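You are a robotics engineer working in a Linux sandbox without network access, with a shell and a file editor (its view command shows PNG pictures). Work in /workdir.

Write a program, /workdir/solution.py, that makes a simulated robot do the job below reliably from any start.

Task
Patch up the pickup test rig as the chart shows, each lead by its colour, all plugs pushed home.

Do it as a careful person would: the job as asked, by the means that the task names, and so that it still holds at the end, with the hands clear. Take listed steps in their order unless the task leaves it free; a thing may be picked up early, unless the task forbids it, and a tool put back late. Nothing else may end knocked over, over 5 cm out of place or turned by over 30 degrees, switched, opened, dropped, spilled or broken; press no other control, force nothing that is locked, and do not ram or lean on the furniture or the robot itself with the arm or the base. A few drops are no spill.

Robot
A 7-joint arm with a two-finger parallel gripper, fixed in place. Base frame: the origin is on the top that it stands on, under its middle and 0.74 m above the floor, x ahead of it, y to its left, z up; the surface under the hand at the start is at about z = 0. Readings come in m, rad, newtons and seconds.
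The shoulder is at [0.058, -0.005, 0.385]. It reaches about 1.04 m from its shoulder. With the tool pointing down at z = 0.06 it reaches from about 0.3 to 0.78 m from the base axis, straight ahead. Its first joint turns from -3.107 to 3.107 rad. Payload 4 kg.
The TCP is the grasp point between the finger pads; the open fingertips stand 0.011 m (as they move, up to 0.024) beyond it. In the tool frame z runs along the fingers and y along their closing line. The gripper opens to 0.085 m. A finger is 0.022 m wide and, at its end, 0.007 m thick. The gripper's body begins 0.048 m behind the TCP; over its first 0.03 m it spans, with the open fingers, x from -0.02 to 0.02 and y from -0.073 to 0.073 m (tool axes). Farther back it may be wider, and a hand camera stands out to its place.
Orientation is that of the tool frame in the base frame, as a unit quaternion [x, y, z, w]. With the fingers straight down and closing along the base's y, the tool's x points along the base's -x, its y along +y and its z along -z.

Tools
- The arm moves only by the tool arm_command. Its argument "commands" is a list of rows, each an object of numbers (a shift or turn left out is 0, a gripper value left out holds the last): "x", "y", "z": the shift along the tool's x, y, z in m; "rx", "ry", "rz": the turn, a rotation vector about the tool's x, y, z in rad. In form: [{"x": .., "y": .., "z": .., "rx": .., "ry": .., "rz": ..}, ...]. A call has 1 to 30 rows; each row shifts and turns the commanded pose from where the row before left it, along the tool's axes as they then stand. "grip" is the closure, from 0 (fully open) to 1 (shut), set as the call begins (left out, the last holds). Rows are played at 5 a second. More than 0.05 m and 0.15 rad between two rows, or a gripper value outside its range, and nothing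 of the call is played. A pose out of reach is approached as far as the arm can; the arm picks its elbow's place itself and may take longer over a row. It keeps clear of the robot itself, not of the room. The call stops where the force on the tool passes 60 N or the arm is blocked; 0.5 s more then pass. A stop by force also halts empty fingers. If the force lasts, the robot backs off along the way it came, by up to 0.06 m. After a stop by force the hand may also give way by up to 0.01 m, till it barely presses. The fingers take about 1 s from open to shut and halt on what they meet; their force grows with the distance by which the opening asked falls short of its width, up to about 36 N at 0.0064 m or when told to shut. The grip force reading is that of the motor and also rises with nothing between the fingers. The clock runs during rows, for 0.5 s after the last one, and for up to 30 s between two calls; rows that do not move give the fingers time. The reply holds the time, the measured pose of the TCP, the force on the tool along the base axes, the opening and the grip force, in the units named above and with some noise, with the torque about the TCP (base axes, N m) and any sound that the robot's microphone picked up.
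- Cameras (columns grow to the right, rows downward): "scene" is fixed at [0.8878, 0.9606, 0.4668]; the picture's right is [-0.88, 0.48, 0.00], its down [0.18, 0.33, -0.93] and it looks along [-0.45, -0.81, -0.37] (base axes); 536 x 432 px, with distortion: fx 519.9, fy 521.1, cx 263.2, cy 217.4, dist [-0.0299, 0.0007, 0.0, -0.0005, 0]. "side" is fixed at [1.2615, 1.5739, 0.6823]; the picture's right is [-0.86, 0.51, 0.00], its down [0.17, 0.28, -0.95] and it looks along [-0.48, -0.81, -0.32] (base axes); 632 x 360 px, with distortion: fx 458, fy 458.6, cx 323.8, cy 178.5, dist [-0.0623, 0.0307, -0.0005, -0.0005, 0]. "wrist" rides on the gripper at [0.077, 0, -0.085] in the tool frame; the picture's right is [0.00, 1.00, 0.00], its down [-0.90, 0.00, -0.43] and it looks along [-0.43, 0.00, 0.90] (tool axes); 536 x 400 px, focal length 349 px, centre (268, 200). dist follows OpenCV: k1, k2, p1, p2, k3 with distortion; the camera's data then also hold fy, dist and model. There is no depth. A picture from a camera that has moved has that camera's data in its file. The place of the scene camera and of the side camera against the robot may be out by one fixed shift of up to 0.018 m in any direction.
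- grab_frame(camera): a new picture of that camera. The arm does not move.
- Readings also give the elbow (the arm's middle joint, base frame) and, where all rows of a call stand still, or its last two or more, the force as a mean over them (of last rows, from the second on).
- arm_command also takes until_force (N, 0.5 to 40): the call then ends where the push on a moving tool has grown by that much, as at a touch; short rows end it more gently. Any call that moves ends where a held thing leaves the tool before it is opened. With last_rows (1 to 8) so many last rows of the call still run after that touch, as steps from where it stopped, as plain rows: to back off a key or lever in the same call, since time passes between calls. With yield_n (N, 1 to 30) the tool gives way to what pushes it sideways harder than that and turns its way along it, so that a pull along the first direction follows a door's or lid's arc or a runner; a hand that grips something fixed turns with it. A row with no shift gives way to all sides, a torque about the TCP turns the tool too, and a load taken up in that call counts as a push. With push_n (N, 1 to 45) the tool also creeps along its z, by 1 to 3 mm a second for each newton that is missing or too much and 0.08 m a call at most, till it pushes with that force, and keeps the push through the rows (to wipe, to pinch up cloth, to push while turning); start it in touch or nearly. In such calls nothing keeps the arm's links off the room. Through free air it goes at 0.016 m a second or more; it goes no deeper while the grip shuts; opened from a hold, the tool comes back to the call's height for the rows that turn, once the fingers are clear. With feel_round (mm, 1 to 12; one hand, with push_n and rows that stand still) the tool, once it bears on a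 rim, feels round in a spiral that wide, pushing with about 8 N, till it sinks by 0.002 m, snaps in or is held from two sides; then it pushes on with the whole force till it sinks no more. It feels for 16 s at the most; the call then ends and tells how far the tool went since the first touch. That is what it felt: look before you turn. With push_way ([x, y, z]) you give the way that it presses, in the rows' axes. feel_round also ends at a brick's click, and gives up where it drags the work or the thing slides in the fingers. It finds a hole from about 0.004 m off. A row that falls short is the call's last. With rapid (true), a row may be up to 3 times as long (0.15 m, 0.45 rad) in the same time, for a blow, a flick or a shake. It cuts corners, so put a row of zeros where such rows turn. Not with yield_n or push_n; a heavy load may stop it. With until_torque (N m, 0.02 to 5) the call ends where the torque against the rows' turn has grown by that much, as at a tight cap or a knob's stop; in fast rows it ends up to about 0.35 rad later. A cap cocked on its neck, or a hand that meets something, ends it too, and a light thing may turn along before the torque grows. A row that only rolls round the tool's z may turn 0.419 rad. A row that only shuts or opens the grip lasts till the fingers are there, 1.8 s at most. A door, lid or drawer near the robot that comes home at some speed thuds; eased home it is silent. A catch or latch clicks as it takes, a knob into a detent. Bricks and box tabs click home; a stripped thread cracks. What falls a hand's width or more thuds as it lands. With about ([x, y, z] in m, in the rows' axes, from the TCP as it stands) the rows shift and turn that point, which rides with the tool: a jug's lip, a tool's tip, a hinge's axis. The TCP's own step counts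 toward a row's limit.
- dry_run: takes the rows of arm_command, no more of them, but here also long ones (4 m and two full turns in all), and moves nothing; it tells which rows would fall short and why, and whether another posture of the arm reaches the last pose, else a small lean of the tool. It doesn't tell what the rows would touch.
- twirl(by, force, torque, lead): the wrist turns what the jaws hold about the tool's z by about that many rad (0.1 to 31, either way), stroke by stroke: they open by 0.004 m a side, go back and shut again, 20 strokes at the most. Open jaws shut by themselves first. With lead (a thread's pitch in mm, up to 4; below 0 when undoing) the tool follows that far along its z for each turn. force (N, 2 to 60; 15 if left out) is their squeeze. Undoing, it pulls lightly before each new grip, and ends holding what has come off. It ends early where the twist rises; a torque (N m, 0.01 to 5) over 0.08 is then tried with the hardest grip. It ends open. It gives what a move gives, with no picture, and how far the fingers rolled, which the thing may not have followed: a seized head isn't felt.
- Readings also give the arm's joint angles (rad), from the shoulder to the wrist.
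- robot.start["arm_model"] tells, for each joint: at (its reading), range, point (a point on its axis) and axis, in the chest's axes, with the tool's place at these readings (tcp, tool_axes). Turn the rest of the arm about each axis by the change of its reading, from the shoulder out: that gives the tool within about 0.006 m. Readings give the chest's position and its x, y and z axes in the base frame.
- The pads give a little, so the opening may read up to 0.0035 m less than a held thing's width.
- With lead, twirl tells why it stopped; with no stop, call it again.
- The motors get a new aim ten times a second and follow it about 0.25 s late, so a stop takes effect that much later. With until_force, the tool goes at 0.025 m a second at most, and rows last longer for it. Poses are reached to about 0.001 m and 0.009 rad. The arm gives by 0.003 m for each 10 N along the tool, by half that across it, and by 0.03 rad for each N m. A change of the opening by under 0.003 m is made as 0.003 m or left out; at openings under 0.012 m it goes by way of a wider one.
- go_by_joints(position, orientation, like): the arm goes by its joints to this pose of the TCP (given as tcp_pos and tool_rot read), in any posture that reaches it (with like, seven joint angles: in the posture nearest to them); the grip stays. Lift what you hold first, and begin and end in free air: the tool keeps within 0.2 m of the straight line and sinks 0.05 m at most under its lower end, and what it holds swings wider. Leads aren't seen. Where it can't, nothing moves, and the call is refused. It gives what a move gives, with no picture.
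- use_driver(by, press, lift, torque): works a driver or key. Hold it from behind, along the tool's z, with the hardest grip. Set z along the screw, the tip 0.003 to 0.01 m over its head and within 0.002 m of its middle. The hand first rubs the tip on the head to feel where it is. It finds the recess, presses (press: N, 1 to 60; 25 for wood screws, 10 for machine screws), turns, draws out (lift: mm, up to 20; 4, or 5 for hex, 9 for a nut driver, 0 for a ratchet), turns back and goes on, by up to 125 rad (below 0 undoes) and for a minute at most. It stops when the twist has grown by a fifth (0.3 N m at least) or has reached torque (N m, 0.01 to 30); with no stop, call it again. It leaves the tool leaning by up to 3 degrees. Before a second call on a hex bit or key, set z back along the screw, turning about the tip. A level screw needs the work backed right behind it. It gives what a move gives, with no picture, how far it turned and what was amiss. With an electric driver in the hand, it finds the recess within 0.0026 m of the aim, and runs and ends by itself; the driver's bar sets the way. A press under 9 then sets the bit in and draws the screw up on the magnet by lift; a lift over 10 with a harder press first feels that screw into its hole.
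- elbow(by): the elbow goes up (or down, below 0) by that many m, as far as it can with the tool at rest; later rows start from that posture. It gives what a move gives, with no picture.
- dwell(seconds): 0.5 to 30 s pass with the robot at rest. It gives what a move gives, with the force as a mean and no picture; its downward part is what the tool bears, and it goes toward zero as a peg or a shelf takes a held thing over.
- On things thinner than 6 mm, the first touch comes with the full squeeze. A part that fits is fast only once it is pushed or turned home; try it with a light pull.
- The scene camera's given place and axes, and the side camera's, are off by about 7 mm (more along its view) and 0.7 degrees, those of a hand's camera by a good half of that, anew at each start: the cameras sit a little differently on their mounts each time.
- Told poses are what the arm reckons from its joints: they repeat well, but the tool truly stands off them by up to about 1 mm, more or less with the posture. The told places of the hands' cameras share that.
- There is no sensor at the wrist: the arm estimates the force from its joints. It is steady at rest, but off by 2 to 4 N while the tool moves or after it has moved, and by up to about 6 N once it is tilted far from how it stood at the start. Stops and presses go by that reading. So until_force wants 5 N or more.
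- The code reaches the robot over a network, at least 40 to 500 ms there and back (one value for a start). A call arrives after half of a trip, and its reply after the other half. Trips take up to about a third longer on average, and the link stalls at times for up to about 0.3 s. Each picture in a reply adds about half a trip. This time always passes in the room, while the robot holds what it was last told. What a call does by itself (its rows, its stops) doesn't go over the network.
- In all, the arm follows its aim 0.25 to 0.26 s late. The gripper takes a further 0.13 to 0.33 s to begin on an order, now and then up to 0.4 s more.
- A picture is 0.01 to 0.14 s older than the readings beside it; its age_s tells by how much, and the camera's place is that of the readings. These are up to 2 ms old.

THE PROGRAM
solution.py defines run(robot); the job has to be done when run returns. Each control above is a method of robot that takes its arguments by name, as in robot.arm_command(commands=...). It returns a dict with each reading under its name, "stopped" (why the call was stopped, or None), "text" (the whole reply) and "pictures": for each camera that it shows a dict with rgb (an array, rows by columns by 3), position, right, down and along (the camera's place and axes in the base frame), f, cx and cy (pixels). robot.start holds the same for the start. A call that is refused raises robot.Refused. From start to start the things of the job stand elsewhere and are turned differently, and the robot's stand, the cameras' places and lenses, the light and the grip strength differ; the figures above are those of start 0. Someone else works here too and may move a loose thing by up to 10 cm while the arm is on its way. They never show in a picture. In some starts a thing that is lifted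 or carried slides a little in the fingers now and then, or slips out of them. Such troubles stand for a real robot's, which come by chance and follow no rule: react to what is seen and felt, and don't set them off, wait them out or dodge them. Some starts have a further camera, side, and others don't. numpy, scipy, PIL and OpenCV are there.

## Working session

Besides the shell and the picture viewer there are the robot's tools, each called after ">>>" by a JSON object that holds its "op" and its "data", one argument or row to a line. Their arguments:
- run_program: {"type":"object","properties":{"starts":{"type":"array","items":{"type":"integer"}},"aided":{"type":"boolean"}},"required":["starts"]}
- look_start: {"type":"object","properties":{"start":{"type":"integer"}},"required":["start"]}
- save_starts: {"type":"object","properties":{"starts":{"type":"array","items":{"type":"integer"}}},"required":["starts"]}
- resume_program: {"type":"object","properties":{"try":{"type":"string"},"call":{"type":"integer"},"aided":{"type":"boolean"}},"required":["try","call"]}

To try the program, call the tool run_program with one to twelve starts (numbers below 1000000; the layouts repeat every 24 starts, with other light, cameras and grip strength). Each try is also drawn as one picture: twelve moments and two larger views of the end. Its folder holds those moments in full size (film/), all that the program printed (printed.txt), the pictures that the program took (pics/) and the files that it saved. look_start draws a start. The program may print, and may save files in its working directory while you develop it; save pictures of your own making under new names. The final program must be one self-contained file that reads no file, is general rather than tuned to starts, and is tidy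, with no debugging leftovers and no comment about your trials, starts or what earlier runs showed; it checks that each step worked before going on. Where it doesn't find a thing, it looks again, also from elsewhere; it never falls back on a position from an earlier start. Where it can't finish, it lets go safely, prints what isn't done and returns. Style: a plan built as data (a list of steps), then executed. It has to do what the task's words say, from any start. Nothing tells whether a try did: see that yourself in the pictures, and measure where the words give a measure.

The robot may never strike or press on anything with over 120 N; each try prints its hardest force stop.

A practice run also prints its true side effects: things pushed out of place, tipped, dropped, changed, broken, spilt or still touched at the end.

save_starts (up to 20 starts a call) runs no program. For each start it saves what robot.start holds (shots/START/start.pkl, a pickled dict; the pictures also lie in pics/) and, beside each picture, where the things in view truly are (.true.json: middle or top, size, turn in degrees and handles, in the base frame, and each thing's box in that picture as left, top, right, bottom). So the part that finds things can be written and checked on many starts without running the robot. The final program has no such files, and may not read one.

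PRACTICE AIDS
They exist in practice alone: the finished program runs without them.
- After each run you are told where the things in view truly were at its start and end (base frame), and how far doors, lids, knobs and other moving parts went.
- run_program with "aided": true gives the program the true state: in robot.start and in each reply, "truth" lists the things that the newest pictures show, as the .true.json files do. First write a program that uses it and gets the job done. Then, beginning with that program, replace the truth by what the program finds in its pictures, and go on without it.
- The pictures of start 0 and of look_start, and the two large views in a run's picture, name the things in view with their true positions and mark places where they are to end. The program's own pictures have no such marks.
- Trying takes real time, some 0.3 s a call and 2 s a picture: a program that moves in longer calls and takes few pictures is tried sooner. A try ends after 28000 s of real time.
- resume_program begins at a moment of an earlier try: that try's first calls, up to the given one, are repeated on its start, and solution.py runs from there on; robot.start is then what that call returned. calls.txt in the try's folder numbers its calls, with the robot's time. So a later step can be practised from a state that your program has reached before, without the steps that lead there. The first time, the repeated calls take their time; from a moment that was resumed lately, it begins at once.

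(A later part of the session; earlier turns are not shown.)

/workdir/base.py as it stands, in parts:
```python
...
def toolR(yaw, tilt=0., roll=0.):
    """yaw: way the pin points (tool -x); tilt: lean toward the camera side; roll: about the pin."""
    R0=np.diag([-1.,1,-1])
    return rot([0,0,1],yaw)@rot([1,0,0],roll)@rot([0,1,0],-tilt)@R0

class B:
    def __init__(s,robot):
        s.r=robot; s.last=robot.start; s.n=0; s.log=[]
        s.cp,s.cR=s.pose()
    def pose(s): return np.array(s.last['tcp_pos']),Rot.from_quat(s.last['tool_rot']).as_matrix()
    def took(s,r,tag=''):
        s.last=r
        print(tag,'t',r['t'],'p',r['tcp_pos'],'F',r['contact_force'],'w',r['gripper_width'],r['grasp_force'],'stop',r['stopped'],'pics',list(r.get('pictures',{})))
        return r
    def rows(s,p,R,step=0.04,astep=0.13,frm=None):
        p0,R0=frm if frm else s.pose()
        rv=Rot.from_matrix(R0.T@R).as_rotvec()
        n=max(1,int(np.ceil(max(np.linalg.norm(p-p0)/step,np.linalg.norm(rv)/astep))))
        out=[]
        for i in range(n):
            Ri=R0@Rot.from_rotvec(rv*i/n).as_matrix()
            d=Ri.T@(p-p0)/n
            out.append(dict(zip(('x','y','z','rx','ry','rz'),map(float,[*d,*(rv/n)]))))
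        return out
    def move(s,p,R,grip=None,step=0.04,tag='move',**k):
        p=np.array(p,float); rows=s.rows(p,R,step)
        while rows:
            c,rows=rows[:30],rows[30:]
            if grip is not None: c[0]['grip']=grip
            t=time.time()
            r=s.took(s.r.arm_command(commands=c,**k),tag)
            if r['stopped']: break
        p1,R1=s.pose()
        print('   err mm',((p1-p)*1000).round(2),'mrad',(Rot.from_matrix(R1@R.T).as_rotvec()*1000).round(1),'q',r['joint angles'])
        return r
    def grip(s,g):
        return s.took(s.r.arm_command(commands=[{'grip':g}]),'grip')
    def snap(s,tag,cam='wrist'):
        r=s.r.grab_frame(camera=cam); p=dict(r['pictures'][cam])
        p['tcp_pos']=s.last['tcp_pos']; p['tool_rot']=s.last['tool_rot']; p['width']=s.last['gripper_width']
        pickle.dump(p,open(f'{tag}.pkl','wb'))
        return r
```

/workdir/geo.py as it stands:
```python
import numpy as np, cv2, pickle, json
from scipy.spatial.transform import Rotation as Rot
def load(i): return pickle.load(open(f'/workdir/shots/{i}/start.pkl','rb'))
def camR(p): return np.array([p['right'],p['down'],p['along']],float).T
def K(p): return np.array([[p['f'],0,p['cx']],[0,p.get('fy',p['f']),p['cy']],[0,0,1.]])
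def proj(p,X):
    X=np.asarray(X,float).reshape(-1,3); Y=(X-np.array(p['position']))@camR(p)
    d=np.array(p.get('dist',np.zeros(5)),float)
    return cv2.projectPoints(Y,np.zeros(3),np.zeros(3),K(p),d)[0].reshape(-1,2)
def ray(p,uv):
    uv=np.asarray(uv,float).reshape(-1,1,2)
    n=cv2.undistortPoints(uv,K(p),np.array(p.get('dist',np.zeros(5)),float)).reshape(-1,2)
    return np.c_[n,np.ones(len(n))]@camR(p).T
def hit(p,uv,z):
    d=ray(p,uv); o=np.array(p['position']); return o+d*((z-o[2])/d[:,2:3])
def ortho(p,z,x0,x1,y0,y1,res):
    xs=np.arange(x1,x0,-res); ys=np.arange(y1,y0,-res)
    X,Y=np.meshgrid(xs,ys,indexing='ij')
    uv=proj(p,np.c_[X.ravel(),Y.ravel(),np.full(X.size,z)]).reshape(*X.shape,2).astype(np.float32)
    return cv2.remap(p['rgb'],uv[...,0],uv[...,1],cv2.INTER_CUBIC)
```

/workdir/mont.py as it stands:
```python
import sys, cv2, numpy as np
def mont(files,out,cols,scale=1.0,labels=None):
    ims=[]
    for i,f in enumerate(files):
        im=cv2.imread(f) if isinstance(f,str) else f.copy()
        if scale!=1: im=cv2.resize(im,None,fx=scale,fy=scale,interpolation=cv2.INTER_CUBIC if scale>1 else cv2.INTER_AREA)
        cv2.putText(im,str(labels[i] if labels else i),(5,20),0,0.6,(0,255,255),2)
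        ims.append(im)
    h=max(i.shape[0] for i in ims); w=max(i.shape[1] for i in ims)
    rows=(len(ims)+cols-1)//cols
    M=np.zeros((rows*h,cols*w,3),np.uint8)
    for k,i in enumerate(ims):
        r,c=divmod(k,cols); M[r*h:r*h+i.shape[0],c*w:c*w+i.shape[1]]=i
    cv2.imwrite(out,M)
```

View /workdir/tmp/a.png

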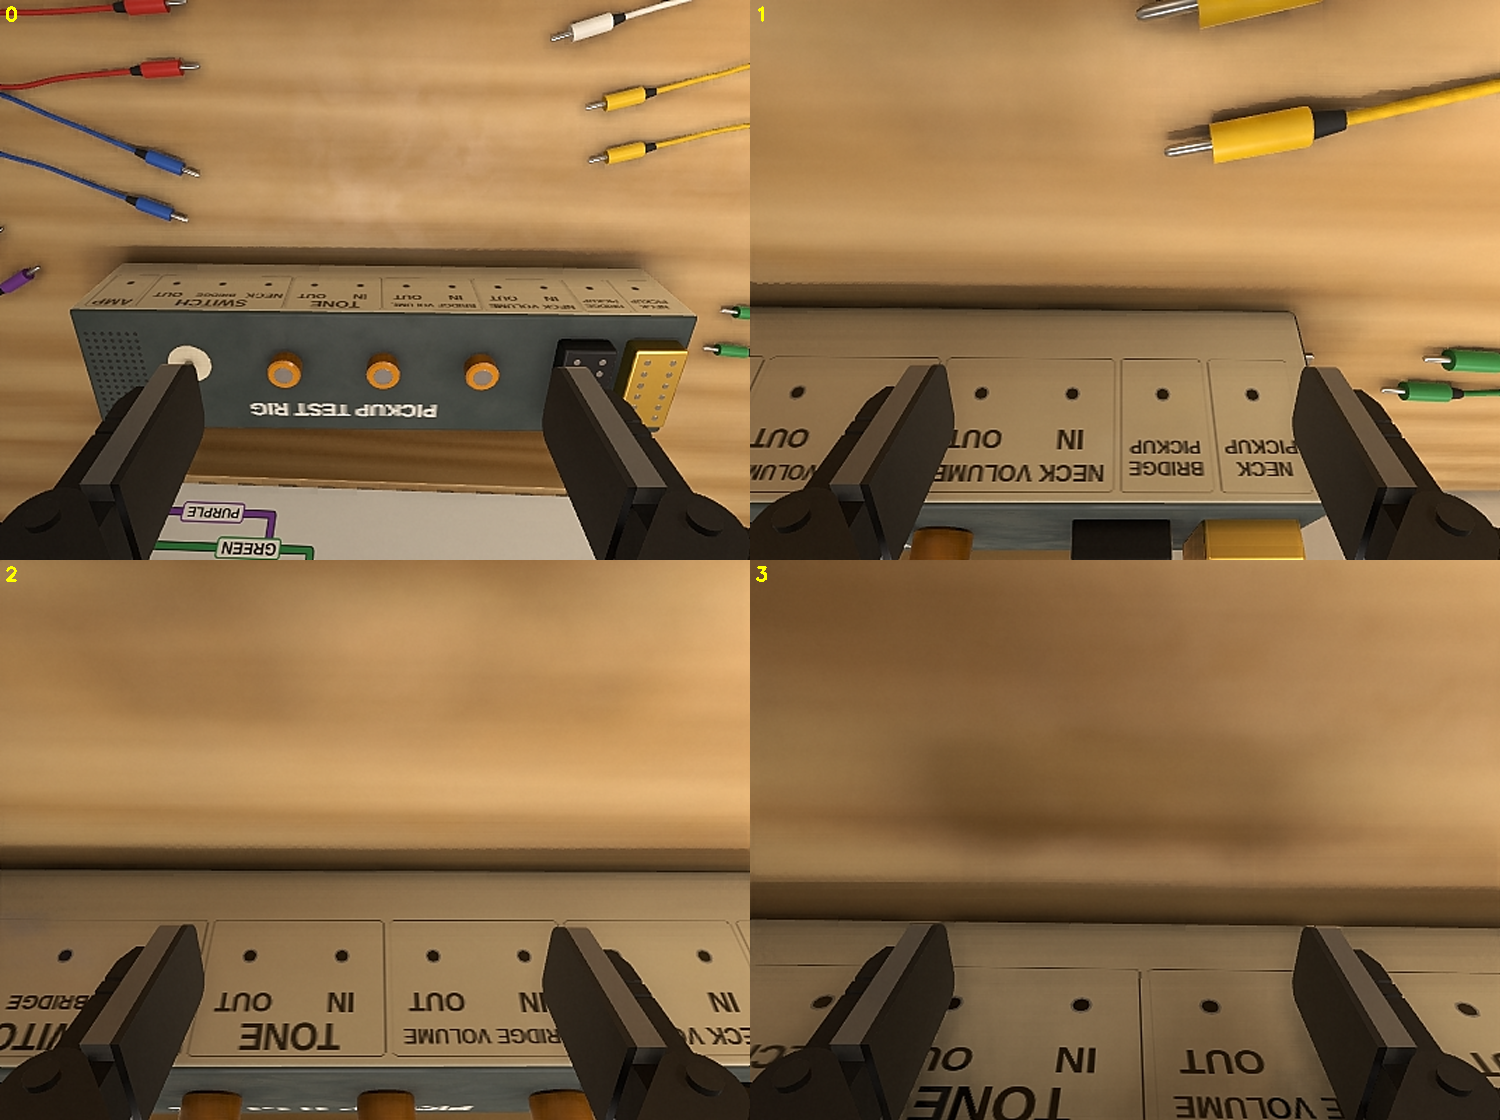

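```bash
cd /workdir; python3 - <<'E'
from geo import *
from scipy.optimize import least_squares
from scipy import ndimage as ni
P={t:pickle.load(open(f'runs/004_start0/{t}.pkl','rb')) for t in ('top','face0','face1','face2','faceV')}
def refine(p,uv,r=7):
    g=p['rgb'].astype(float).mean(2); u,v=int(round(uv[0])),int(round(uv[1]))
    w=g[v-r:v+r+1,u-r:u+r+1]; bg=np.median(w); m=np.clip(bg*0.85-w,0,None)
    yy,xx=np.mgrid[-r:r+1,-r:r+1]; return np.array([u+(m*xx).sum()/m.sum(),v+(m*yy).sum()/m.sum()])
obs=[]
for k,x in zip(range(12),(637,589,543,497,452,406,360,314,268,222,176,130)): obs.append(('top',k,refine(P['top'],(x/1.4,(288-k*.5)/1.4),3)))
for k,(x,y) in {0:(1252,395),1:(1162,394),2:(1072,393),3:(981,393),5:(797,393)}.items(): obs.append(('face0',k,refine(P['face0'],((x-750)/1.4,y/1.4))))
for k,(x,y) in {2:(705,956),4:(523,956),5:(433,956),6:(341,956),7:(249,956),9:(65,956)}.items(): obs.append(('face1',k,refine(P['face1'],(x/1.4,(y-560)/1.4))))
for k,(x,y) in {3:(1467,1009),5:(1210,1006),6:(1081,1005),8:(823,1002)}.items(): obs.append(('faceV',k,refine(P['faceV'],((x-750)/1.4,(y-560)/1.4),9)))
cor=[('top',0,(696/1.4,317/1.4)),('top',1,(71/1.4,309/1.4))]
def cam(p,x):
    q=dict(p); R=camR(p)@Rot.from_rotvec(x[3:6]).as_matrix()
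    q['position']=p['position']+camR(p)@x[:3]; q['right'],q['down'],q['along']=R.T; return q
def res(x):
    r=[]
    for t,k,uv in obs:
        X=np.array([x[6]+k*x[9]*np.cos(x[8]),x[7]+k*x[9]*np.sin(x[8]),x[10]])
        r+=list(proj(cam(P[t],x),X)[0]-uv)
    return np.r_[np.array(r)/0.3,x[:3]/0.003,x[3:6]/0.005]
s=least_squares(res,np.r_[np.zeros(6),0.65,0.23,-2.35,0.036,0.04]); x=s.x
print(x.round(5)); print(np.sqrt(np.diag(np.linalg.inv(s.jac.T@s.jac))).round(5)); print((res(x)*.3).round(2))
u=np.array([np.cos(x[8]),np.sin(x[8]),0]); n=np.array([u[1],-u[0],0]); O=np.array([x[6],x[7],0])
def onface(t,uv):
    q=cam(P[t],x); d=ray(q,uv); X=q['position']+d*(((O-q['position'])@n)/(d@n))[:,None]; return np.c_[(X-O)@u,X[:,2]].round(4)
print(onface('top',np.array([(696,317),(71,309),(640,269),(127,262)])/1.4))
print(onface('face0',np.array([(1292-750,312),(1000-750,311),(1000-750,503),(1000-750,357),(1000-750,492)])/1.4))
def ontop(t,uv,z):
    X=hit(cam(P[t],x),uv,z); return np.c_[(X-O)@u,(X-O)@n].round(4)
print(ontop('top',np.array([(400,430),(190,362),(285,368),(383,369),(482,371)])/1.4,0.088))
print(ontop('face0',np.array([(1165-750,152),(1213-750,143),(1312-750,127),(1346-750,122),(1260-750,114),(1266-750,155)])/1.4,0.0055))
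E
```

```text
[ 5.00000e-05 -1.53000e-03 -1.30000e-03 -5.80000e-03  8.16000e-03
 -7.97000e-03  6.55790e-01  2.39760e-01 -2.35159e+00  3.59900e-02
  4.24700e-02]
[2.98e-03 3.80e-04 2.30e-04 4.90e-04 4.60e-04 8.20e-04 2.05e-03 2.20e-03
 1.04e-03 2.00e-05 3.30e-04]
[-0.4  -0.25 -0.27 -0.28 -0.16 -0.18 -0.07 -0.1  -0.02 -0.16  0.    0.06
  0.05  0.03  0.12  0.02  0.18  0.18  0.16  0.13  0.16  0.24  0.23  0.31
  0.21 -0.04  0.18 -0.    0.1   0.01  0.05  0.03  0.01  0.04  0.21 -0.02
  0.14 -0.04  0.13 -0.03  0.15  0.01  0.14  0.02  0.29 -0.01 -0.67  0.02
  0.16  0.43  0.56  0.62 -1.19 -1.06  0.   -0.15 -0.13 -0.35  0.49 -0.48]
[[-0.0221  0.0876]
 [ 0.4187  0.085 ]
 [-0.0219  0.0068]
 [ 0.4167  0.0031]]
[[-0.024   0.0036]
 [ 0.106   0.0043]
 [ 0.0945  0.083 ]
 [ 0.1027  0.0268]
 [ 0.095   0.0794]]
[[ 0.183  -0.1063]
 [ 0.3403 -0.0423]
 [ 0.2705 -0.0469]
 [ 0.1975 -0.047 ]
 [ 0.1237 -0.048 ]]
[[ 0.0408  0.0905]
 [ 0.0273  0.0939]
 [ 0.0007  0.0999]
 [-0.0081  0.1017]
 [ 0.0162  0.1038]
 [ 0.011   0.0899]]
```

```bash
cd /workdir; python3 - <<'E'
s=open('base.py').read()
s=s.replace("if grip is not None: c[0]['grip']=grip","if grip is not None: k['grip']=grip")
s=s.replace("commands=[{'grip':g}])","commands=[{'x':0.}],grip=g)")
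open('base.py','w').write(s)
E
cat base.py > solution.py; cat >> solution.py <<'E'

def run(robot):
    b=B(robot)
    t0=time.time()
    O=np.array([0.6558,0.2398]); u=np.array([-0.7039,-0.7103]); n=np.array([u[1],-u[0]])
    yaw=np.arctan2(-n[1],-n[0])
    def P(a,d,z): return np.r_[O+u*a+n*d,z]
    b.move(P(0.2,0.1,0.3),toolR(yaw))
    b.move(P(0.2,0.1,0.06),toolR(yaw,0.))
    for g in (0.5,0.7,0.85,1.0):
        b.grip(g); b.snap(f'grip{g}')
    b.move(P(0.2,0.1,0.035),toolR(yaw,0.))
    r=b.took(robot.dwell(seconds=1))
    r=b.move(P(0.2,0.1,0.015),toolR(yaw,0.),step=0.001,until_force=6); print(r['text'])
    r=b.took(robot.dwell(seconds=1)); print(r['text'])
    b.move(P(0.2,0.1,0.1),toolR(yaw,0.),grip=0.7)
    r=robot.dry_run(commands=b.rows(np.array([0.2,0.05,0.03]),toolR(yaw),1,3)); print(r)
    tip=P(0.0408,0.0905,0); end=P(-0.0081,0.1017,0); d=(tip-end)/np.linalg.norm(tip-end); y=np.arctan2(d[1],d[0])
    G=tip-d*0.031
    b.move(G+[0,0,0.08],toolR(y)); b.snap('above')
    b.move(G+[0,0,0.04],toolR(y)); b.snap('above2')
    b.move(G+[0,0,0.0255],toolR(y),step=0.004); b.snap('down')
    r=b.grip(1.0); print(r['text']); b.snap('closed')
    b.move(G+[0,0,0.1],toolR(y),step=0.015); b.snap('lifted')
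    H=P(3*0.036,0.031+0.02,0.0425+0.02)
    b.move(H+[0,0,0.04],toolR(yaw),step=0.015); 
    b.move(H,toolR(yaw),step=0.015); b.snap('front'); b.snap('sc1','scene')
    b.move(P(3*0.036,0.031+0.004,0.0625),toolR(yaw),step=0.005); b.snap('near')
    for i in range(3):
        b.took(robot.dwell(seconds=0.5))
    print(time.time()-t0)
E
```

```text
(no output)
```

>>> {"op": "run_program", "data": {
  "starts": [0]
}}

```text
start 0: the program ran to its end; ended at 37 s after 35 calls; force stops 0; side effects: patch yellow b is still touched; picture: runs/005_start0/film.png
truly, at the start (base frame, m): white patch lead middle [0.512, 0.418, 0.003]; white plug middle [0.45, 0.343, 0.006], turned 175.0 degrees; white plug middle [0.485, 0.324, 0.006], turned -155.0 degrees; red patch lead middle [0.22, 0.036, 0.003]; red plug middle [0.266, 0.121, 0.006], turned -146.0 degrees; red plug middle [0.297, 0.095, 0.006], turned 158.0 degrees; yellow patch lead middle [0.608, 0.386, 0.003]; yellow plug middle [0.542, 0.315, 0.006], turned -160.0 degrees; yellow plug middle [0.576, 0.295, 0.006], turned 178.0 degrees; blue patch lead middle [0.259, -0.016, 0.003]; blue plug middle [0.338, 0.04, 0.006], turned 134.0 degrees; blue plug middle [0.354, 0.003, 0.006], turned -80.0 degrees; green patch lead middle [0.862, 0.344, 0.003]; green plug middle [0.776, 0.299, 0.006], turned 153.0 degrees; green plug middle [0.802, 0.268, 0.006], turned -177.0 degrees; purple patch lead middle [0.262, -0.222, 0.003]
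truly, at the end (base frame, m): white patch lead middle [0.512, 0.418, 0.003]; white plug middle [0.45, 0.343, 0.006], turned 175.0 degrees; white plug middle [0.485, 0.324, 0.006], turned -111.0 degrees; red patch lead middle [0.22, 0.036, 0.003]; red plug middle [0.266, 0.121, 0.006], turned -146.0 degrees; red plug middle [0.297, 0.095, 0.006], turned 158.0 degrees; yellow patch lead middle [0.501, 0.271, 0.015]; yellow plug middle [0.441, 0.189, 0.006], turned -20.0 degrees; yellow plug middle [0.561, 0.183, 0.042], turned 18.0 degrees; blue patch lead middle [0.259, -0.016, 0.003]; blue plug middle [0.338, 0.04, 0.006], turned 134.0 degrees; blue plug middle [0.354, 0.003, 0.006], turned -80.0 degrees; green patch lead middle [0.862, 0.344, 0.003]; green plug middle [0.776, 0.299, 0.006], turned 153.0 degrees; green plug middle [0.802, 0.268, 0.006], turned -177.0 degrees; purple patch lead middle [0.262, -0.222, 0.003]
 it does with the tool turned by [0.0, 0.262, 0.0] rad about the base axes)', 'would fall short': 'row 1 (row 1: joint 4 at its end (1 is at the shoulder); short by 0.098 m and 0.0 rad; no clear posture reaches the last pose from here; it does with the tool turned by [0.0, 0.262, 0.0] rad about the base axes)', 'pictures': {}}
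move t 21.4 p [0.58, 0.302, 0.0795] F [-0.2, 0.7, -0.4] w 0.026 0.0 stop None pics []
   err mm [ 0.85  1.14 -0.5 ] mrad [-4.5 -0.2 -0.1] q [0.433, 1.061, -0.19, 1.232, 0.222, 0.871, 0.344]
move t 22.5 p [0.5785, 0.2999, 0.0397] F [0.7, 2.1, 0.5] w 0.026 0.1 stop None pics []
   err mm [-0.65 -0.96 -0.3 ] mrad [2.5 3.7 2.6] q [0.429, 1.124, -0.187, 1.239, 0.229, 0.801, 0.347]
move t 24.0 p [0.5793, 0.3014, 0.0261] F [0.2, 2.2, 1.0] w 0.026 0.1 stop None pics []
   err mm [0.15 0.54 0.6 ] mrad [ 3.5  1.9 -6.3] q [0.433, 1.15, -0.18, 1.23, 0.229, 0.782, 0.339]
grip t 25.6 p [0.5793, 0.3018, 0.0263] F [0.8, 2.5, 1.1] w 0.0107 36.6 stop None pics []
t: 25.6
tcp_pos: [0.5793, 0.3018, 0.0263]
tool_rot: [0.875, 0.483, 0.003, 0.001]
contact_force: [0.8, 2.5, 1.1]
mean force: [0.69, 2.42, 1.08]
torque: [-0.24, -0.04, 0.04]
gripper_width: 0.0107
grasp_force: 36.6
joint angles: [0.44, 1.147, -0.175, 1.237, 0.232, 0.771, 0.33]
elbow: [0.409, 0.1579, 0.5589]
joints allow a turn about the tool's z of: [4.189, -3.142]
chest position: [0.0001, 0.0001, 0.3849]
chest axes: [[1.0, 0.0, 0.0], [0.0, 1.0, 0.0], [0.0, 0.0, 1.0]]
move t 27.4 p [0.5795, 0.3009, 0.1001] F [0.0, 0.7, -0.7] w 0.0107 35.2 stop None pics []
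   err mm [0.35 0.04 0.1 ] mrad [-1.   1.7  2.6] q [0.426, 1.028, -0.199, 1.232, 0.216, 0.904, 0.353]
move t 30.3 p [0.5439, 0.1984, 0.1025] F [0.7, 1.7, -0.3] w 0.0107 35.9 stop None pics []
   err mm [ 0.35 -0.59 -0.  ] mrad [4.9 6.6 1.3] q [0.08, 0.958, -0.527, 1.559, 0.604, 0.796, 1.506]
move t 31.5 p [0.5434, 0.199, 0.0614] F [0.9, 1.2, 0.1] w 0.0107 35.7 stop None pics []
   err mm [-0.15  0.01 -1.1 ] mrad [-0.8 -1.8 -0.6] q [0.112, 1.023, -0.476, 1.567, 0.646, 0.712, 1.466]
move t 33.2 p [0.5547, 0.1881, 0.063] F [1.6, 1.4, -0.9] w 0.0107 35.9 stop None pics []
   err mm [-0.22  0.38  0.5 ] mrad [-0.8 -1.8 -3.2] q [0.084, 1.031, -0.485, 1.541, 0.644, 0.731, 1.501]
 t 34.5 p [0.5547, 0.1882, 0.0631] F [1.6, 1.4, -0.9] w 0.0107 35.9 stop None pics []
 t 35.6 p [0.5547, 0.1882, 0.0631] F [1.6, 1.4, -0.9] w 0.0107 36.0 stop None pics []
 t 36.7 p [0.5547, 0.1882, 0.0631] F [1.6, 1.4, -0.8] w 0.0107 35.7 stop None pics []
57.471174478530884
```

```bash
cd /workdir; d=$(ls -d runs/* | tail -1); grep -v -E "^(chest|elbow|joint|tool_rot|torque|grasp_f|gripper_w|contact_f|tcp_pos|t:)" $d/printed.txt | head -40; cat > show.py <<'E'
import sys,pickle,glob,cv2
from mont import mont
d=sys.argv[1]; cols=int(sys.argv[2]); sc=float(sys.argv[3]); tags=sys.argv[4:]
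crop=None
if ',' in tags[0]: crop=list(map(int,tags.pop(0).split(',')))
ims=[pickle.load(open(f'{d}/{t}.pkl','rb'))['rgb'][...,::-1] for t in tags]
if crop: ims=[i[crop[1]:crop[3],crop[0]:crop[2]] for i in ims]
mont(ims,'tmp/a.png',cols,sc,tags)
E
python3 show.py $d 3 1 above down closed lifted near sc1
```

```text
move t 2.0 p [0.4431, 0.1684, 0.2999] F [0.9, 2.2, 0.4] w 0.0853 0.0 stop None pics []
   err mm [-0.89  0.27 -0.1 ] mrad [-5.2 -2.2 -0.6] q [-0.108, 0.485, -0.759, 1.74, 0.38, 1.072, 1.581]
move t 3.8 p [0.4433, 0.1697, 0.0602] F [2.2, 0.9, -0.3] w 0.0853 0.0 stop None pics []
   err mm [-0.69  1.57  0.2 ] mrad [3.4 2.9 3.1] q [0.138, 0.895, -0.4, 1.944, 0.75, 0.457, 1.267]
grip t 5.4 p [0.4433, 0.1694, 0.0603] F [2.4, 0.8, -0.1] w 0.0433 0.1 stop None pics []
grip t 6.7 p [0.4433, 0.1694, 0.0603] F [2.4, 0.9, -0.1] w 0.026 0.1 stop None pics []
grip t 8.1 p [0.4433, 0.1694, 0.0603] F [2.4, 0.9, -0.1] w 0.0132 0.1 stop None pics []
grip t 9.4 p [0.4433, 0.1694, 0.0603] F [2.4, 0.9, -0.1] w 0.0 28.3 stop None pics []
move t 10.3 p [0.4448, 0.1681, 0.0348] F [0.0, 2.9, 0.0] w 0.0 28.3 stop None pics []
   err mm [ 0.81 -0.03 -0.2 ] mrad [3.4 2.9 3.1] q [0.169, 0.948, -0.347, 1.939, 0.787, 0.396, 1.239]
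 t 11.9 p [0.4449, 0.1677, 0.0348] F [-0.2, 2.7, -0.2] w 0.0 28.3 stop None pics []
move t 15.4 p [0.4445, 0.1679, 0.0239] F [0.4, 2.0, 1.3] w 0.0 28.4 stop stopped in row 14: the force on the tool changed by as much as was asked; the commanded pose now lies on the row's line, as far along as the tool got pics []
   err mm [ 0.51 -0.23  8.9 ] mrad [ 3.4  2.9 -5. ] q [0.185, 0.969, -0.321, 1.936, 0.799, 0.368, 1.216]
stopped in row 14: the force on the tool changed by as much as was asked; the commanded pose now lies on the row's line, as far along as the tool got
 t 17.0 p [0.4446, 0.1678, 0.0239] F [0.6, 1.8, 1.0] w 0.0 28.2 stop None pics []
mean force: [0.49, 1.97, 1.09]
move t 18.5 p [0.4433, 0.1681, 0.1] F [0.5, 1.7, 0.0] w 0.026 0.1 stop None pics []
   err mm [-0.69 -0.03  0.  ] mrad [-2.3 -5.5  1.3] q [0.093, 0.813, -0.475, 1.95, 0.703, 0.546, 1.307]
{'stopped': None, 'text': 'would fall short: row 1 (row 1: joint 4 at its end (1 is at the shoulder); short by 0.098 m and 0.0 rad; no clear posture reaches the last pose from here; it does with the tool turned by [0.0, 0.262, 0.0] rad about the base axes)', 'would fall short': 'row 1 (row 1: joint 4 at its end (1 is at the shoulder); short by 0.098 m and 0.0 rad; no clear posture reaches the last pose from here; it does with the tool turned by [0.0, 0.262, 0.0] rad about the base axes)', 'pictures': {}}
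move t 21.4 p [0.58, 0.302, 0.0795] F [-0.2, 0.7, -0.4] w 0.026 0.0 stop None pics []
   err mm [ 0.85  1.14 -0.5 ] mrad [-4.5 -0.2 -0.1] q [0.433, 1.061, -0.19, 1.232, 0.222, 0.871, 0.344]
move t 22.5 p [0.5785, 0.2999, 0.0397] F [0.7, 2.1, 0.5] w 0.026 0.1 stop None pics []
   err mm [-0.65 -0.96 -0.3 ] mrad [2.5 3.7 2.6] q [0.429, 1.124, -0.187, 1.239, 0.229, 0.801, 0.347]
move t 24.0 p [0.5793, 0.3014, 0.0261] F [0.2, 2.2, 1.0] w 0.026 0.1 stop None pics []
   err mm [0.15 0.54 0.6 ] mrad [ 3.5  1.9 -6.3] q [0.433, 1.15, -0.18, 1.23, 0.229, 0.782, 0.339]
grip t 25.6 p [0.5793, 0.3018, 0.0263] F [0.8, 2.5, 1.1] w 0.0107 36.6 stop None pics []
mean force: [0.69, 2.42, 1.08]
move t 27.4 p [0.5795, 0.3009, 0.1001] F [0.0, 0.7, -0.7] w 0.0107 35.2 stop None pics []
   err mm [0.35 0.04 0.1 ] mrad [-1.   1.7  2.6] q [0.426, 1.028, -0.199, 1.232, 0.216, 0.904, 0.353]
move t 30.3 p [0.5439, 0.1984, 0.1025] F [0.7, 1.7, -0.3] w 0.0107 35.9 stop None pics []
   err mm [ 0.35 -0.59 -0.  ] mrad [4.9 6.6 1.3] q [0.08, 0.958, -0.527, 1.559, 0.604, 0.796, 1.506]
move t 31.5 p [0.5434, 0.199, 0.0614] F [0.9, 1.2, 0.1] w 0.0107 35.7 stop None pics []
   err mm [-0.15  0.01 -1.1 ] mrad [-0.8 -1.8 -0.6] q [0.112, 1.023, -0.476, 1.567, 0.646, 0.712, 1.466]
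move t 33.2 p [0.5547, 0.1881, 0.063] F [1.6, 1.4, -0.9] w 0.0107 35.9 stop None pics []
   err mm [-0.22  0.38  0.5 ] mrad [-0.8 -1.8 -3.2] q [0.084, 1.031, -0.485, 1.541, 0.644, 0.731, 1.501]
 t 34.5 p [0.5547, 0.1882, 0.0631] F [1.6, 1.4, -0.9] w 0.0107 35.9 stop None pics []
 t 35.6 p [0.5547, 0.1882, 0.0631] F [1.6, 1.4, -0.9] w 0.0107 36.0 stop None pics []
 t 36.7 p [0.5547, 0.1882, 0.0631] F [1.6, 1.4, -0.8] w 0.0107 35.7 stop None pics []
57.471174478530884
```

View /workdir/tmp/a.png

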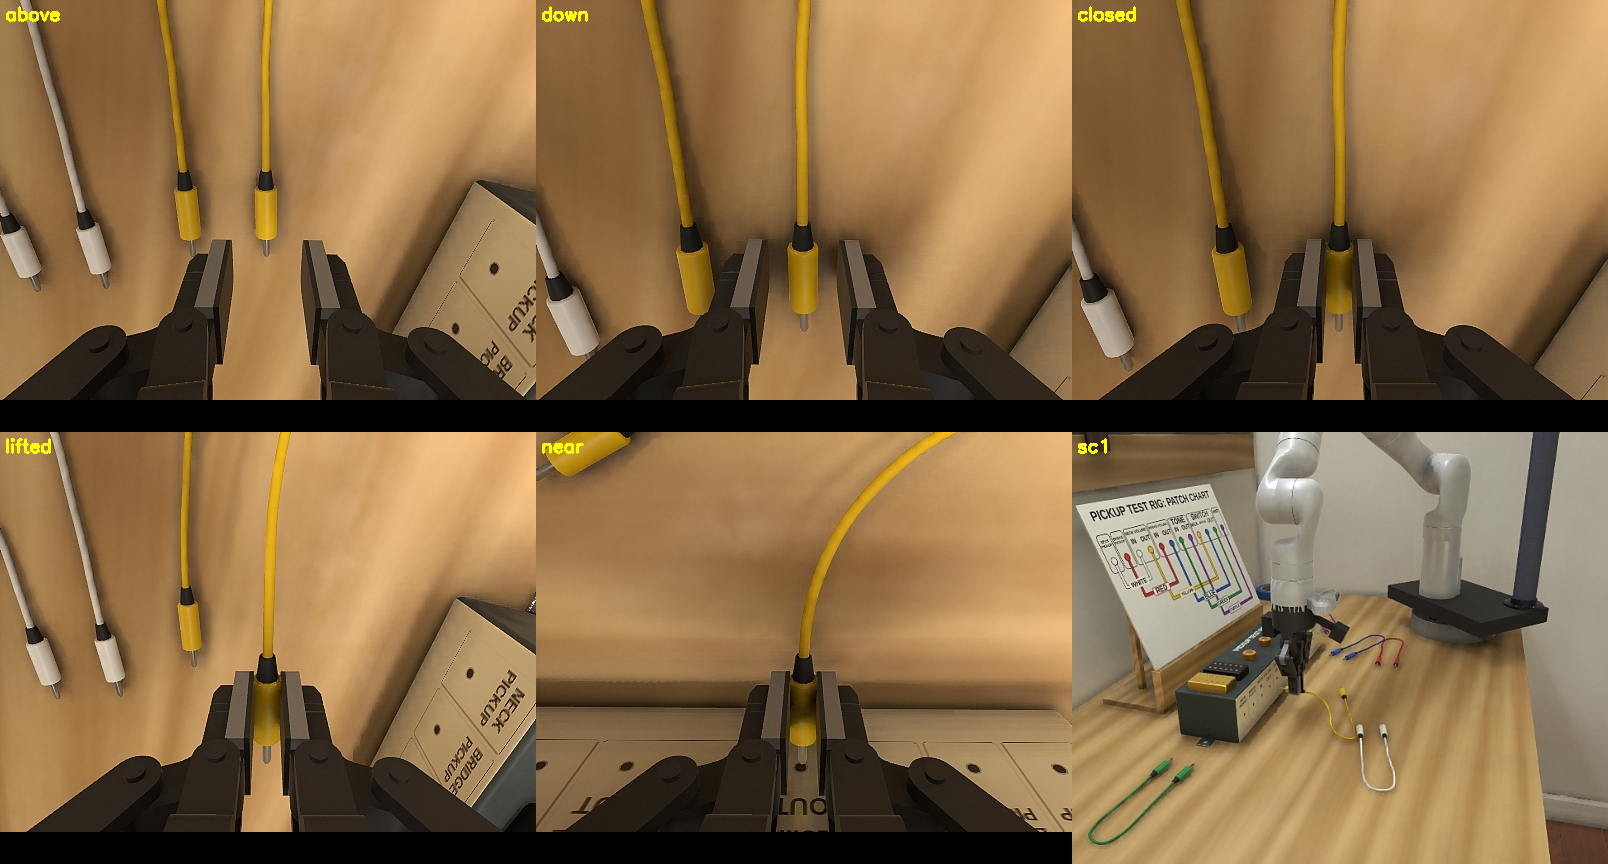

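```bash
cd /workdir; python3 - <<'E'
s=open('base.py').read()
s=s[:s.index('class B:')]+'''class B:
    def __init__(s,robot):
        s.r=robot; s.last=robot.start; s.f=open('log.txt','w')
        s.cp,s.cR=s.pose()
    def log(s,*a): print(*a,file=s.f,flush=True)
    def pose(s): return np.array(s.last['tcp_pos']),Rot.from_quat(s.last['tool_rot']).as_matrix()
    def took(s,r,tag=''):
        s.last=r; p,R=s.pose()
        extra={k:v for k,v in r.items() if k not in ('stopped', 'text', 't', 'tcp_pos', 'tool_rot', 'contact_force', 'torque', 'gripper_width', 'grasp_force', 'joint angles', 'elbow', "joints allow a turn about the tool's z of", 'chest position', 'chest axes', 'pictures','mean force')}
        s.log(tag,'t',r['t'],'p',r['tcp_pos'],'e',(R.T@(p-s.cp)*1000).round(1),(Rot.from_matrix(R.T@s.cR).as_rotvec()*-1000).round(0),'Ft',(R.T@r['contact_force']).round(1),'w',r['gripper_width'],r['grasp_force'],(r['stopped'] or '')[:70],extra or '')
        return r
    def rows(s,p,R,step=0.04,astep=0.13):
        p0,R0=s.cp,s.cR
        rv=Rot.from_matrix(R0.T@R).as_rotvec()
        n=max(1,int(np.ceil(max(np.linalg.norm(p-p0)/step,np.linalg.norm(rv)/astep))))
        out=[]
        for i in range(n):
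            Ri=R0@Rot.from_rotvec(rv*i/n).as_matrix()
            d=Ri.T@(p-p0)/n
            out.append(dict(zip(('x','y','z','rx','ry','rz'),map(float,[*d,*(rv/n)]))))
        return out
    def move(s,p,R,grip=None,step=0.04,tag='move',**k):
        p=np.array(p,float); rows=s.rows(p,R,step); p0=s.cp
        while rows:
            c,rows=rows[:30],rows[30:]
            if grip is not None: k['grip']=grip
            r=s.r.arm_command(commands=c,**k)
            s.cp,s.cR=p,R
            if r['stopped']:
                d=(p-p0)/np.linalg.norm(p-p0); s.cp=p0+d*((np.array(r['tcp_pos'])-p0)@d)
            s.took(r,tag)
            if r['stopped']: break
        return r
    def fine(s,p,R,n=3,tol=0.0003):
        s.move(p,R,step=0.01)
        for i in range(n):
            e=p-s.pose()[0]
            s.log('   fine',(R.T@e*1000).round(2))
            if np.linalg.norm(e)<tol: break
            s.move(s.cp+e,R,tag='fine')
    def grip(s,g):
        return s.took(s.r.arm_command(commands=[{'x':0.}],grip=g),'grip')
    def snap(s,tag,cam='wrist'):
        r=s.r.grab_frame(camera=cam); p=dict(r['pictures'][cam])
        p['tcp_pos']=s.last['tcp_pos']; p['tool_rot']=s.last['tool_rot']; p['width']=s.last['gripper_width']
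        pickle.dump(p,open(f'{tag}.pkl','wb'))
        return r
'''
open('base.py','w').write(s)
E
cat base.py > solution.py; cat >> solution.py <<'E'

def run(robot):
    b=B(robot)
    t0=time.time()
    O=np.array([0.6558,0.2398]); u=np.array([-0.7039,-0.7103]); n=np.array([u[1],-u[0]])
    yaw=np.arctan2(-n[1],-n[0]); Ry=toolR(yaw)
    def P(a,d,z): return np.r_[O+u*a+n*d,z]
    tip=P(0.0408,0.0905,0); end=P(-0.0081,0.1017,0); d=(tip-end)/np.linalg.norm(tip-end); y=np.arctan2(d[1],d[0])
    G=tip-d*0.031
    b.move(G+[0,0,0.2],toolR(y),grip=0.7)
    b.move(G+[0,0,0.04],toolR(y))
    b.fine(G+[0,0,0.025],toolR(y))
    r=b.grip(1.0); b.snap('closed')
    b.move(G+[0,0,0.1],toolR(y),step=0.02)
    z=0.0425+0.0195; a=3*0.036
    b.move(P(a,0.045,z+0.02),Ry,step=0.02)
    b.fine(P(a,0.035,z),Ry); b.snap('near')
    for k in range(16):
        r=b.move(b.cp+np.r_[-n*0.0015,0],Ry,tag=f'push d={(b.pose()[0][:2]-O)@n*1000:.1f}')
        if abs(np.array(r['contact_force'])[:2]@n)>32: break
    b.snap('in')
    for k in range(8):
        r=b.move(b.cp+np.r_[n*0.003,0],Ry,tag=f'pull d={(b.pose()[0][:2]-O)@n*1000:.1f}')
    b.snap('out')
    for da,dz in ((1,0),(2,0),(3,0),(0,1.5),(0,-1.5),(0,3)):
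        b.log('== offset',da,dz)
        b.fine(P(a+da/1000,0.035,z+dz/1000),Ry)
        r=b.move(b.cp+np.r_[-n*0.02,0],Ry,step=0.002,until_force=20,tag='push')
        b.log('   d',(b.pose()[0][:2]-O)@n*1000)
        b.snap(f'off{da}_{dz}')
        b.move(b.cp+np.r_[n*(0.037-(b.cp[:2]-O)@n),0],Ry,step=0.005)
    print(time.time()-t0)
E
```

```text
(no output)
```

>>> {"op": "run_program", "data": {
  "starts": [0]
}}

```text
start 0: the program ran to its end; ended at 83 s after 81 calls; force stops 0; side effects: patch yellow b is still touched; picture: runs/006_start0/film.png
truly, at the start (base frame, m): white patch lead middle [0.512, 0.418, 0.003]; white plug middle [0.45, 0.343, 0.006], turned 175.0 degrees; white plug middle [0.485, 0.324, 0.006], turned -155.0 degrees; red patch lead middle [0.22, 0.036, 0.003]; red plug middle [0.266, 0.121, 0.006], turned -146.0 degrees; red plug middle [0.297, 0.095, 0.006], turned 158.0 degrees; yellow patch lead middle [0.608, 0.386, 0.003]; yellow plug middle [0.542, 0.315, 0.006], turned -160.0 degrees; yellow plug middle [0.576, 0.295, 0.006], turned 178.0 degrees; blue patch lead middle [0.259, -0.016, 0.003]; blue plug middle [0.338, 0.04, 0.006], turned 134.0 degrees; blue plug middle [0.354, 0.003, 0.006], turned -80.0 degrees; green patch lead middle [0.862, 0.344, 0.003]; green plug middle [0.776, 0.299, 0.006], turned 153.0 degrees; green plug middle [0.802, 0.268, 0.006], turned -177.0 degrees; purple patch lead middle [0.262, -0.222, 0.003]
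truly, at the end (base frame, m): white patch lead middle [0.512, 0.418, 0.003]; white plug middle [0.45, 0.343, 0.006], turned 175.0 degrees; white plug middle [0.485, 0.324, 0.006], turned -134.0 degrees; red patch lead middle [0.22, 0.036, 0.003]; red plug middle [0.266, 0.121, 0.006], turned -146.0 degrees; red plug middle [0.297, 0.095, 0.006], turned 158.0 degrees; yellow patch lead middle [0.503, 0.275, 0.016]; yellow plug middle [0.434, 0.201, 0.006], turned -24.0 degrees; yellow plug middle [0.559, 0.184, 0.046], turned -9.0 degrees; blue patch lead middle [0.259, -0.016, 0.003]; blue plug middle [0.338, 0.04, 0.006], turned 134.0 degrees; blue plug middle [0.354, 0.003, 0.006], turned -80.0 degrees; green patch lead middle [0.862, 0.344, 0.003]; green plug middle [0.776, 0.299, 0.006], turned 153.0 degrees; green plug middle [0.802, 0.268, 0.006], turned -177.0 degrees; purple patch lead middle [0.262, -0.222, 0.003]
130.4581880569458
```

```bash
cd /workdir; d=$(ls -d runs/* | tail -1); sed -e 's/ p \[[^]]*\]//' -e 's/  */ /g' $d/log.txt; python3 show.py $d 5 2 188,200,348,400 closed near in out off1_0 off2_0 off3_0 off0_1.5 off0_-1.5 off0_3
```

```text
move t 4.1 e [ 0.4 -0.8 0.7] [4. 0. 0.] Ft [ 1.2 0.3 -0. ] w 0.0252 0.0 
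move t 5.6 e [ 1.8 -0.1 -1. ] [ 3. 2. -3.] Ft [ 2.6 -0.1 -0.8] w 0.0252 0.1 
move t 6.6 e [-0.1 -0.5 0.9] [ 4. 0. -3.] Ft [ 2.4 -0.1 -2.3] w 0.0252 0.1 
 fine [ 0.12 0.46 -0.9 ]
fine t 7.4 e [-0.3 -1. 0.1] [ 4. 0. -3.] Ft [ 2.4 0. -1.8] w 0.0252 0.1 
 fine [0.17 0.54 0.8 ]
fine t 8.2 e [-0.3 -0.2 0.5] [ 4. 0. -3.] Ft [ 2.5 0.6 -1.2] w 0.0252 0.1 
 fine [ 0.05 -0.79 -0.4 ]
fine t 9.0 e [-0.1 -0.7 -0.5] [ 4. 0. -3.] Ft [ 3.1 0.4 -0.7] w 0.0252 0.1 
grip t 10.4 e [-0. -0.6 -0.1] [ 4. 0. -3.] Ft [ 2.9 0.5 -0.6] w 0.0107 35.8 
move t 11.9 e [-0.1 -0.7 0.3] [ 4. 0. -3.] Ft [1.5 0.5 0.5] w 0.0107 36.0 
move t 14.8 e [ 0.9 -0.6 -0.4] [5. 2. 5.] Ft [-0.1 2.9 -0.7] w 0.0107 35.4 
move t 16.0 e [ 0.7 -0.2 0.3] [6. 4. 3.] Ft [-0.4 2. -0.7] w 0.0107 35.7 
 fine [-0.7 0.17 -0.3 ]
fine t 16.8 e [ 1.2 -0.3 0.1] [5. 2. 3.] Ft [-0.4 1.9 -0.8] w 0.0107 36.0 
 fine [-0.49 0.1 0.2 ]
fine t 17.6 e [ 0.7 -0.1 0.1] [5. 2. 3.] Ft [ 0.2 1.6 -0.9] w 0.0107 35.8 
 fine [ 0.5 -0.18 0. ]
fine t 18.4 e [0.4 0.2 0.1] [5. 2. 3.] Ft [ 0.2 1.6 -0.9] w 0.0107 36.7 
push d=34.7 t 19.4 e [ 0.4 -0.6 0. ] [5. 2. 3.] Ft [ 0.6 1.1 -1.5] w 0.0107 35.6 
push d=33.2 t 20.2 e [ 0.5 -0.1 0. ] [5. 2. 3.] Ft [ 0.8 1.3 -0.8] w 0.0107 35.7 
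push d=31.8 t 21.0 e [1.2 0.1 0.2] [5. 2. 3.] Ft [ 0.5 0.9 -0.3] w 0.0107 35.6 
push d=31.0 t 21.8 e [ 0.5 -0.4 0.3] [6. 4. 3.] Ft [0.4 1.3 0.6] w 0.0107 35.3 
push d=28.8 t 22.6 e [ 1.9 -0.4 0.2] [4. 5. 3.] Ft [1.8 0.9 1.6] w 0.0107 35.6 
push d=28.7 t 23.4 e [ 2.5 -0.5 0.2] [8. 8. 5.] Ft [ 2.7 -0.3 1.8] w 0.0107 35.8 
push d=27.9 t 24.2 e [ 3. -0.6 0.5] [5. 7. 3.] Ft [ 4.4 -0.3 0.2] w 0.0107 35.7 
push d=26.8 t 25.0 e [ 3.8 -0.7 0.4] [6. 8. 3.] Ft [ 5.8 -0.3 0.9] w 0.0107 35.7 
push d=26.2 t 25.8 e [ 2.9 -0.7 0.5] [6. 4. 5.] Ft [ 3.3 -0.1 1.3] w 0.0107 35.9 
push d=23.8 t 26.6 e [ 4. -0.7 0.5] [7. 6. 3.] Ft [ 5.3 -2. -0.5] w 0.0107 36.2 
push d=23.3 t 27.4 e [ 5.3 -0.7 0.4] [ 5. 7. -1.] Ft [ 6.2 -0.4 1.6] w 0.0107 35.9 
push d=23.1 t 28.2 e [ 6.2 -0.4 0.2] [ 6. 10. -1.] Ft [ 8.3 -1.6 0.9] w 0.0107 35.1 
push d=22.6 t 29.0 e [ 7.4 -0.4 0.3] [ 9. 11. -1.] Ft [ 9.9 -2.8 -1.3] w 0.0107 35.8 
push d=22.2 t 29.8 e [ 8.3 -0.5 0.5] [ 7. 12. -3.] Ft [11.2 -1.9 -1.6] w 0.0107 36.3 
push d=21.6 t 30.6 e [ 9.5 -0.6 0.5] [ 9. 11. -3.] Ft [12.5 -2.3 -2.1] w 0.0107 36.0 
push d=21.3 t 31.5 e [10.7 -0.6 0.5] [ 8. 14. -3.] Ft [13.7 -2.7 -2.6] w 0.0107 35.6 
pull d=21.0 t 32.4 e [ 7.7 -0.6 0.5] [ 5. 11. -3.] Ft [10.4 -1.3 -1. ] w 0.0107 35.4 
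pull d=21.0 t 33.2 e [ 4.8 -0.6 0.6] [ 5. 7. -1.] Ft [ 6.4 -0.7 0. ] w 0.0107 35.3 
pull d=21.1 t 34.0 e [ 1.9 -0.5 0.6] [6. 4. 3.] Ft [2.3 0.3 2.6] w 0.0107 35.6 
pull d=21.2 t 34.8 e [-0.4 -0.5 0.7] [5. 2. 5.] Ft [-1. -0.5 3.5] w 0.0107 35.7 
pull d=21.9 t 35.6 e [-0.6 -0.6 0.4] [4. 0. 3.] Ft [-3.7 -0.1 3.8] w 0.0107 35.7 
pull d=24.7 t 36.5 e [ 1.7 -0.2 -0.2] [ 1. 2. -1.] Ft [-0.2 1.8 -0.3] w 0.0107 35.4 
pull d=30.0 t 37.3 e [ 1.1 -0.2 0.3] [-1. -2. -1.] Ft [-1.1 2.7 -1. ] w 0.0107 35.8 
pull d=32.4 t 38.1 e [ 1.4 -0.3 -0.1] [-1. -2. -1.] Ft [-0.6 1.9 -0.9] w 0.0107 35.4 
== offset 1 0
move t 39.1 e [ 1.3 -0.4 0.1] [-0. -0. -1.] Ft [-0.4 1.1 -0.3] w 0.0107 36.2 
 fine [-1.28 0.44 -0.1 ]
fine t 39.9 e [ 0.8 -0.2 0.1] [-0. -0. -1.] Ft [-0. 0.8 0.7] w 0.0107 36.6 
 fine [ 0.5 -0.19 0. ]
fine t 40.7 e [ 0.4 -0.1 0.2] [-0. -0. -1.] Ft [0.1 0.9 0.7] w 0.0107 36.1 
 fine [ 0.35 -0.19 -0.1 ]
fine t 41.5 e [1.3 0.1 0.3] [-0. -0. -1.] Ft [0.2 1.1 0.7] w 0.0107 35.9 
push t 44.3 e [7.8 0.3 0.5] [ 4. 9. -6.] Ft [10.9 1.9 -2. ] w 0.0107 35.9 
 d 22.41226000000003
move t 46.0 e [ 1.1 -0.2 -0.3] [-1. -2. -1.] Ft [-0. 3.1 1.7] w 0.0107 35.6 
== offset 2 0
move t 47.0 e [ 1.2 -0.4 0. ] [-0. -0. -1.] Ft [-0.1 3. 1.8] w 0.0107 35.8 
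 fine [-1.21 0.36 0. ]
fine t 47.8 e [ 1.4 -0.2 0.1] [-0. -0. -1.] Ft [0.3 2.9 1.8] w 0.0107 35.5 
 fine [-0.15 -0.13 -0.1 ]
push t 50.6 e [8.8 0.8 0.2] [ 0. 11. -6.] Ft [ 9.8 2.4 -1.3] w 0.0107 35.2 
 d 22.554959999999983
move t 52.5 e [ 0.7 -0.8 -0.3] [-1. -2. -1.] Ft [ 0.7 1.3 -0.2] w 0.0107 35.3 
== offset 3 0
move t 53.3 e [ 1.6 -0.6 0.3] [-0. -0. -1.] Ft [ 1.1 1.2 -0.1] w 0.0107 35.6 
 fine [-1.64 0.63 -0.3 ]
fine t 54.1 e [ 1. -0.3 0.2] [-0. -0. -1.] Ft [1.1 0.7 0.5] w 0.0107 36.0 
 fine [ 0.63 -0.35 0.1 ]
fine t 54.9 e [ 0.5 -0.1 0.2] [-0. -0. -1.] Ft [1.1 0.7 0.5] w 0.0107 35.2 
 fine [ 0.49 -0.21 0. ]
fine t 55.7 e [ 1.2 -0.1 -0.2] [-1. -2. -1.] Ft [0.8 0.7 0.1] w 0.0107 35.5 
push t 58.5 e [7.9 1.8 0.4] [-4. 10. -8.] Ft [10.1 4.4 -1.1] w 0.0107 36.0 
 d 22.41482000000006
move t 60.2 e [ 1.4 -1. -0.4] [-1. -2. -1.] Ft [ 1.4 2.3 -0.1] w 0.0107 35.9 
== offset 0 1.5
move t 61.0 e [ 1.4 -0.3 0.1] [-0. -0. -1.] Ft [ 1.3 2.3 -0.1] w 0.0107 36.1 
 fine [-1.41 0.31 -0.1 ]
fine t 61.8 e [ 0.9 -0.4 0.3] [-0. -0. -1.] Ft [1.2 1.5 0.4] w 0.0107 35.6 
 fine [ 0.5 0.1 -0.2]
fine t 62.6 e [ 0.5 -0.4 0.5] [-0. -0. -1.] Ft [1.2 1.6 0.5] w 0.0107 35.1 
 fine [ 0.43 0.03 -0.2 ]
fine t 63.4 e [ 1.3 -0.7 -0.6] [-0. -0. -1.] Ft [0.7 1.3 0.5] w 0.0107 35.9 
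push t 66.2 e [16.1 0.3 0.1] [ 7. 21. -8.] Ft [19.7 -0.8 -3.8] w 0.0107 35.6 
 d 30.60886000000003
move t 68.0 e [ 1.5 -0.3 -0.7] [-1. -2. -1.] Ft [2.2 2.3 0.4] w 0.0107 35.8 
== offset 0 -1.5
move t 68.9 e [ 1.3 -0.5 -0.5] [-0. -0. -1.] Ft [ 2.3 1.5 -0.5] w 0.0107 35.9 
 fine [-1.34 0.52 0.5 ]
fine t 69.7 e [ 1.6 -0.8 0.3] [-0. -0. -1.] Ft [ 1.7 2.1 -1.2] w 0.0107 35.2 
 fine [-0.28 0.31 -0.8 ]
fine t 70.5 e [ 0.9 -1. -0.1] [-0. -0. -1.] Ft [ 1.8 2.1 -1. ] w 0.0107 35.9 
 fine [0.71 0.17 0.4 ]
fine t 71.3 e [ 1.7 -0.5 -0.5] [-1. -2. -1.] Ft [ 1.7 2. -0.7] w 0.0107 36.1 
push t 74.1 e [ 8.2 -1.4 -0.5] [ 5. 7. -1.] Ft [10.3 -1.6 -4.4] w 0.0107 36.7 
 d 22.269560000000048
move t 75.8 e [ 2. -0.2 -0.4] [-1. -2. -1.] Ft [ 0.5 1.9 -1.4] w 0.0107 35.8 
== offset 0 3
move t 76.6 e [ 1.2 -0.8 0.2] [-0. -0. -1.] Ft [ 0.6 1.9 -1.8] w 0.0107 35.7 
 fine [-1.2 0.8 -0.2]
fine t 77.4 e [ 1.8 -0.3 -0.3] [-0. -0. -1.] Ft [ 0.7 1.1 -2. ] w 0.0107 35.8 
 fine [-0.56 -0.54 0.5 ]
fine t 78.2 e [ 2. -0.8 0.3] [-0. -0. -1.] Ft [ 1.1 1.6 -1.7] w 0.0107 35.5 
 fine [-0.21 0.52 -0.6 ]
fine t 79.0 e [ 1.8 -0.1 -0.1] [-0. -0. -1.] Ft [ 0.7 1.6 -0.8] w 0.0107 36.0 
push t 82.2 e [ 0. 0.2 -0.1] [ 2. 14. -1.] Ft [ 1.5 2. -0.3] w 0.0107 36.1 stopped in row 11: the force on the tool changed by as much as was ask {'stopped in row 11': "the force on the tool changed by as much as was asked; the commanded pose now lies on the row's line, as far along as the tool got"}
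 d 30.749000000000045
move t 83.3 e [-0.3 -0.4 0.1] [-2. 1. -1.] Ft [1. 1.8 0. ] w 0.0107 35.6 
```

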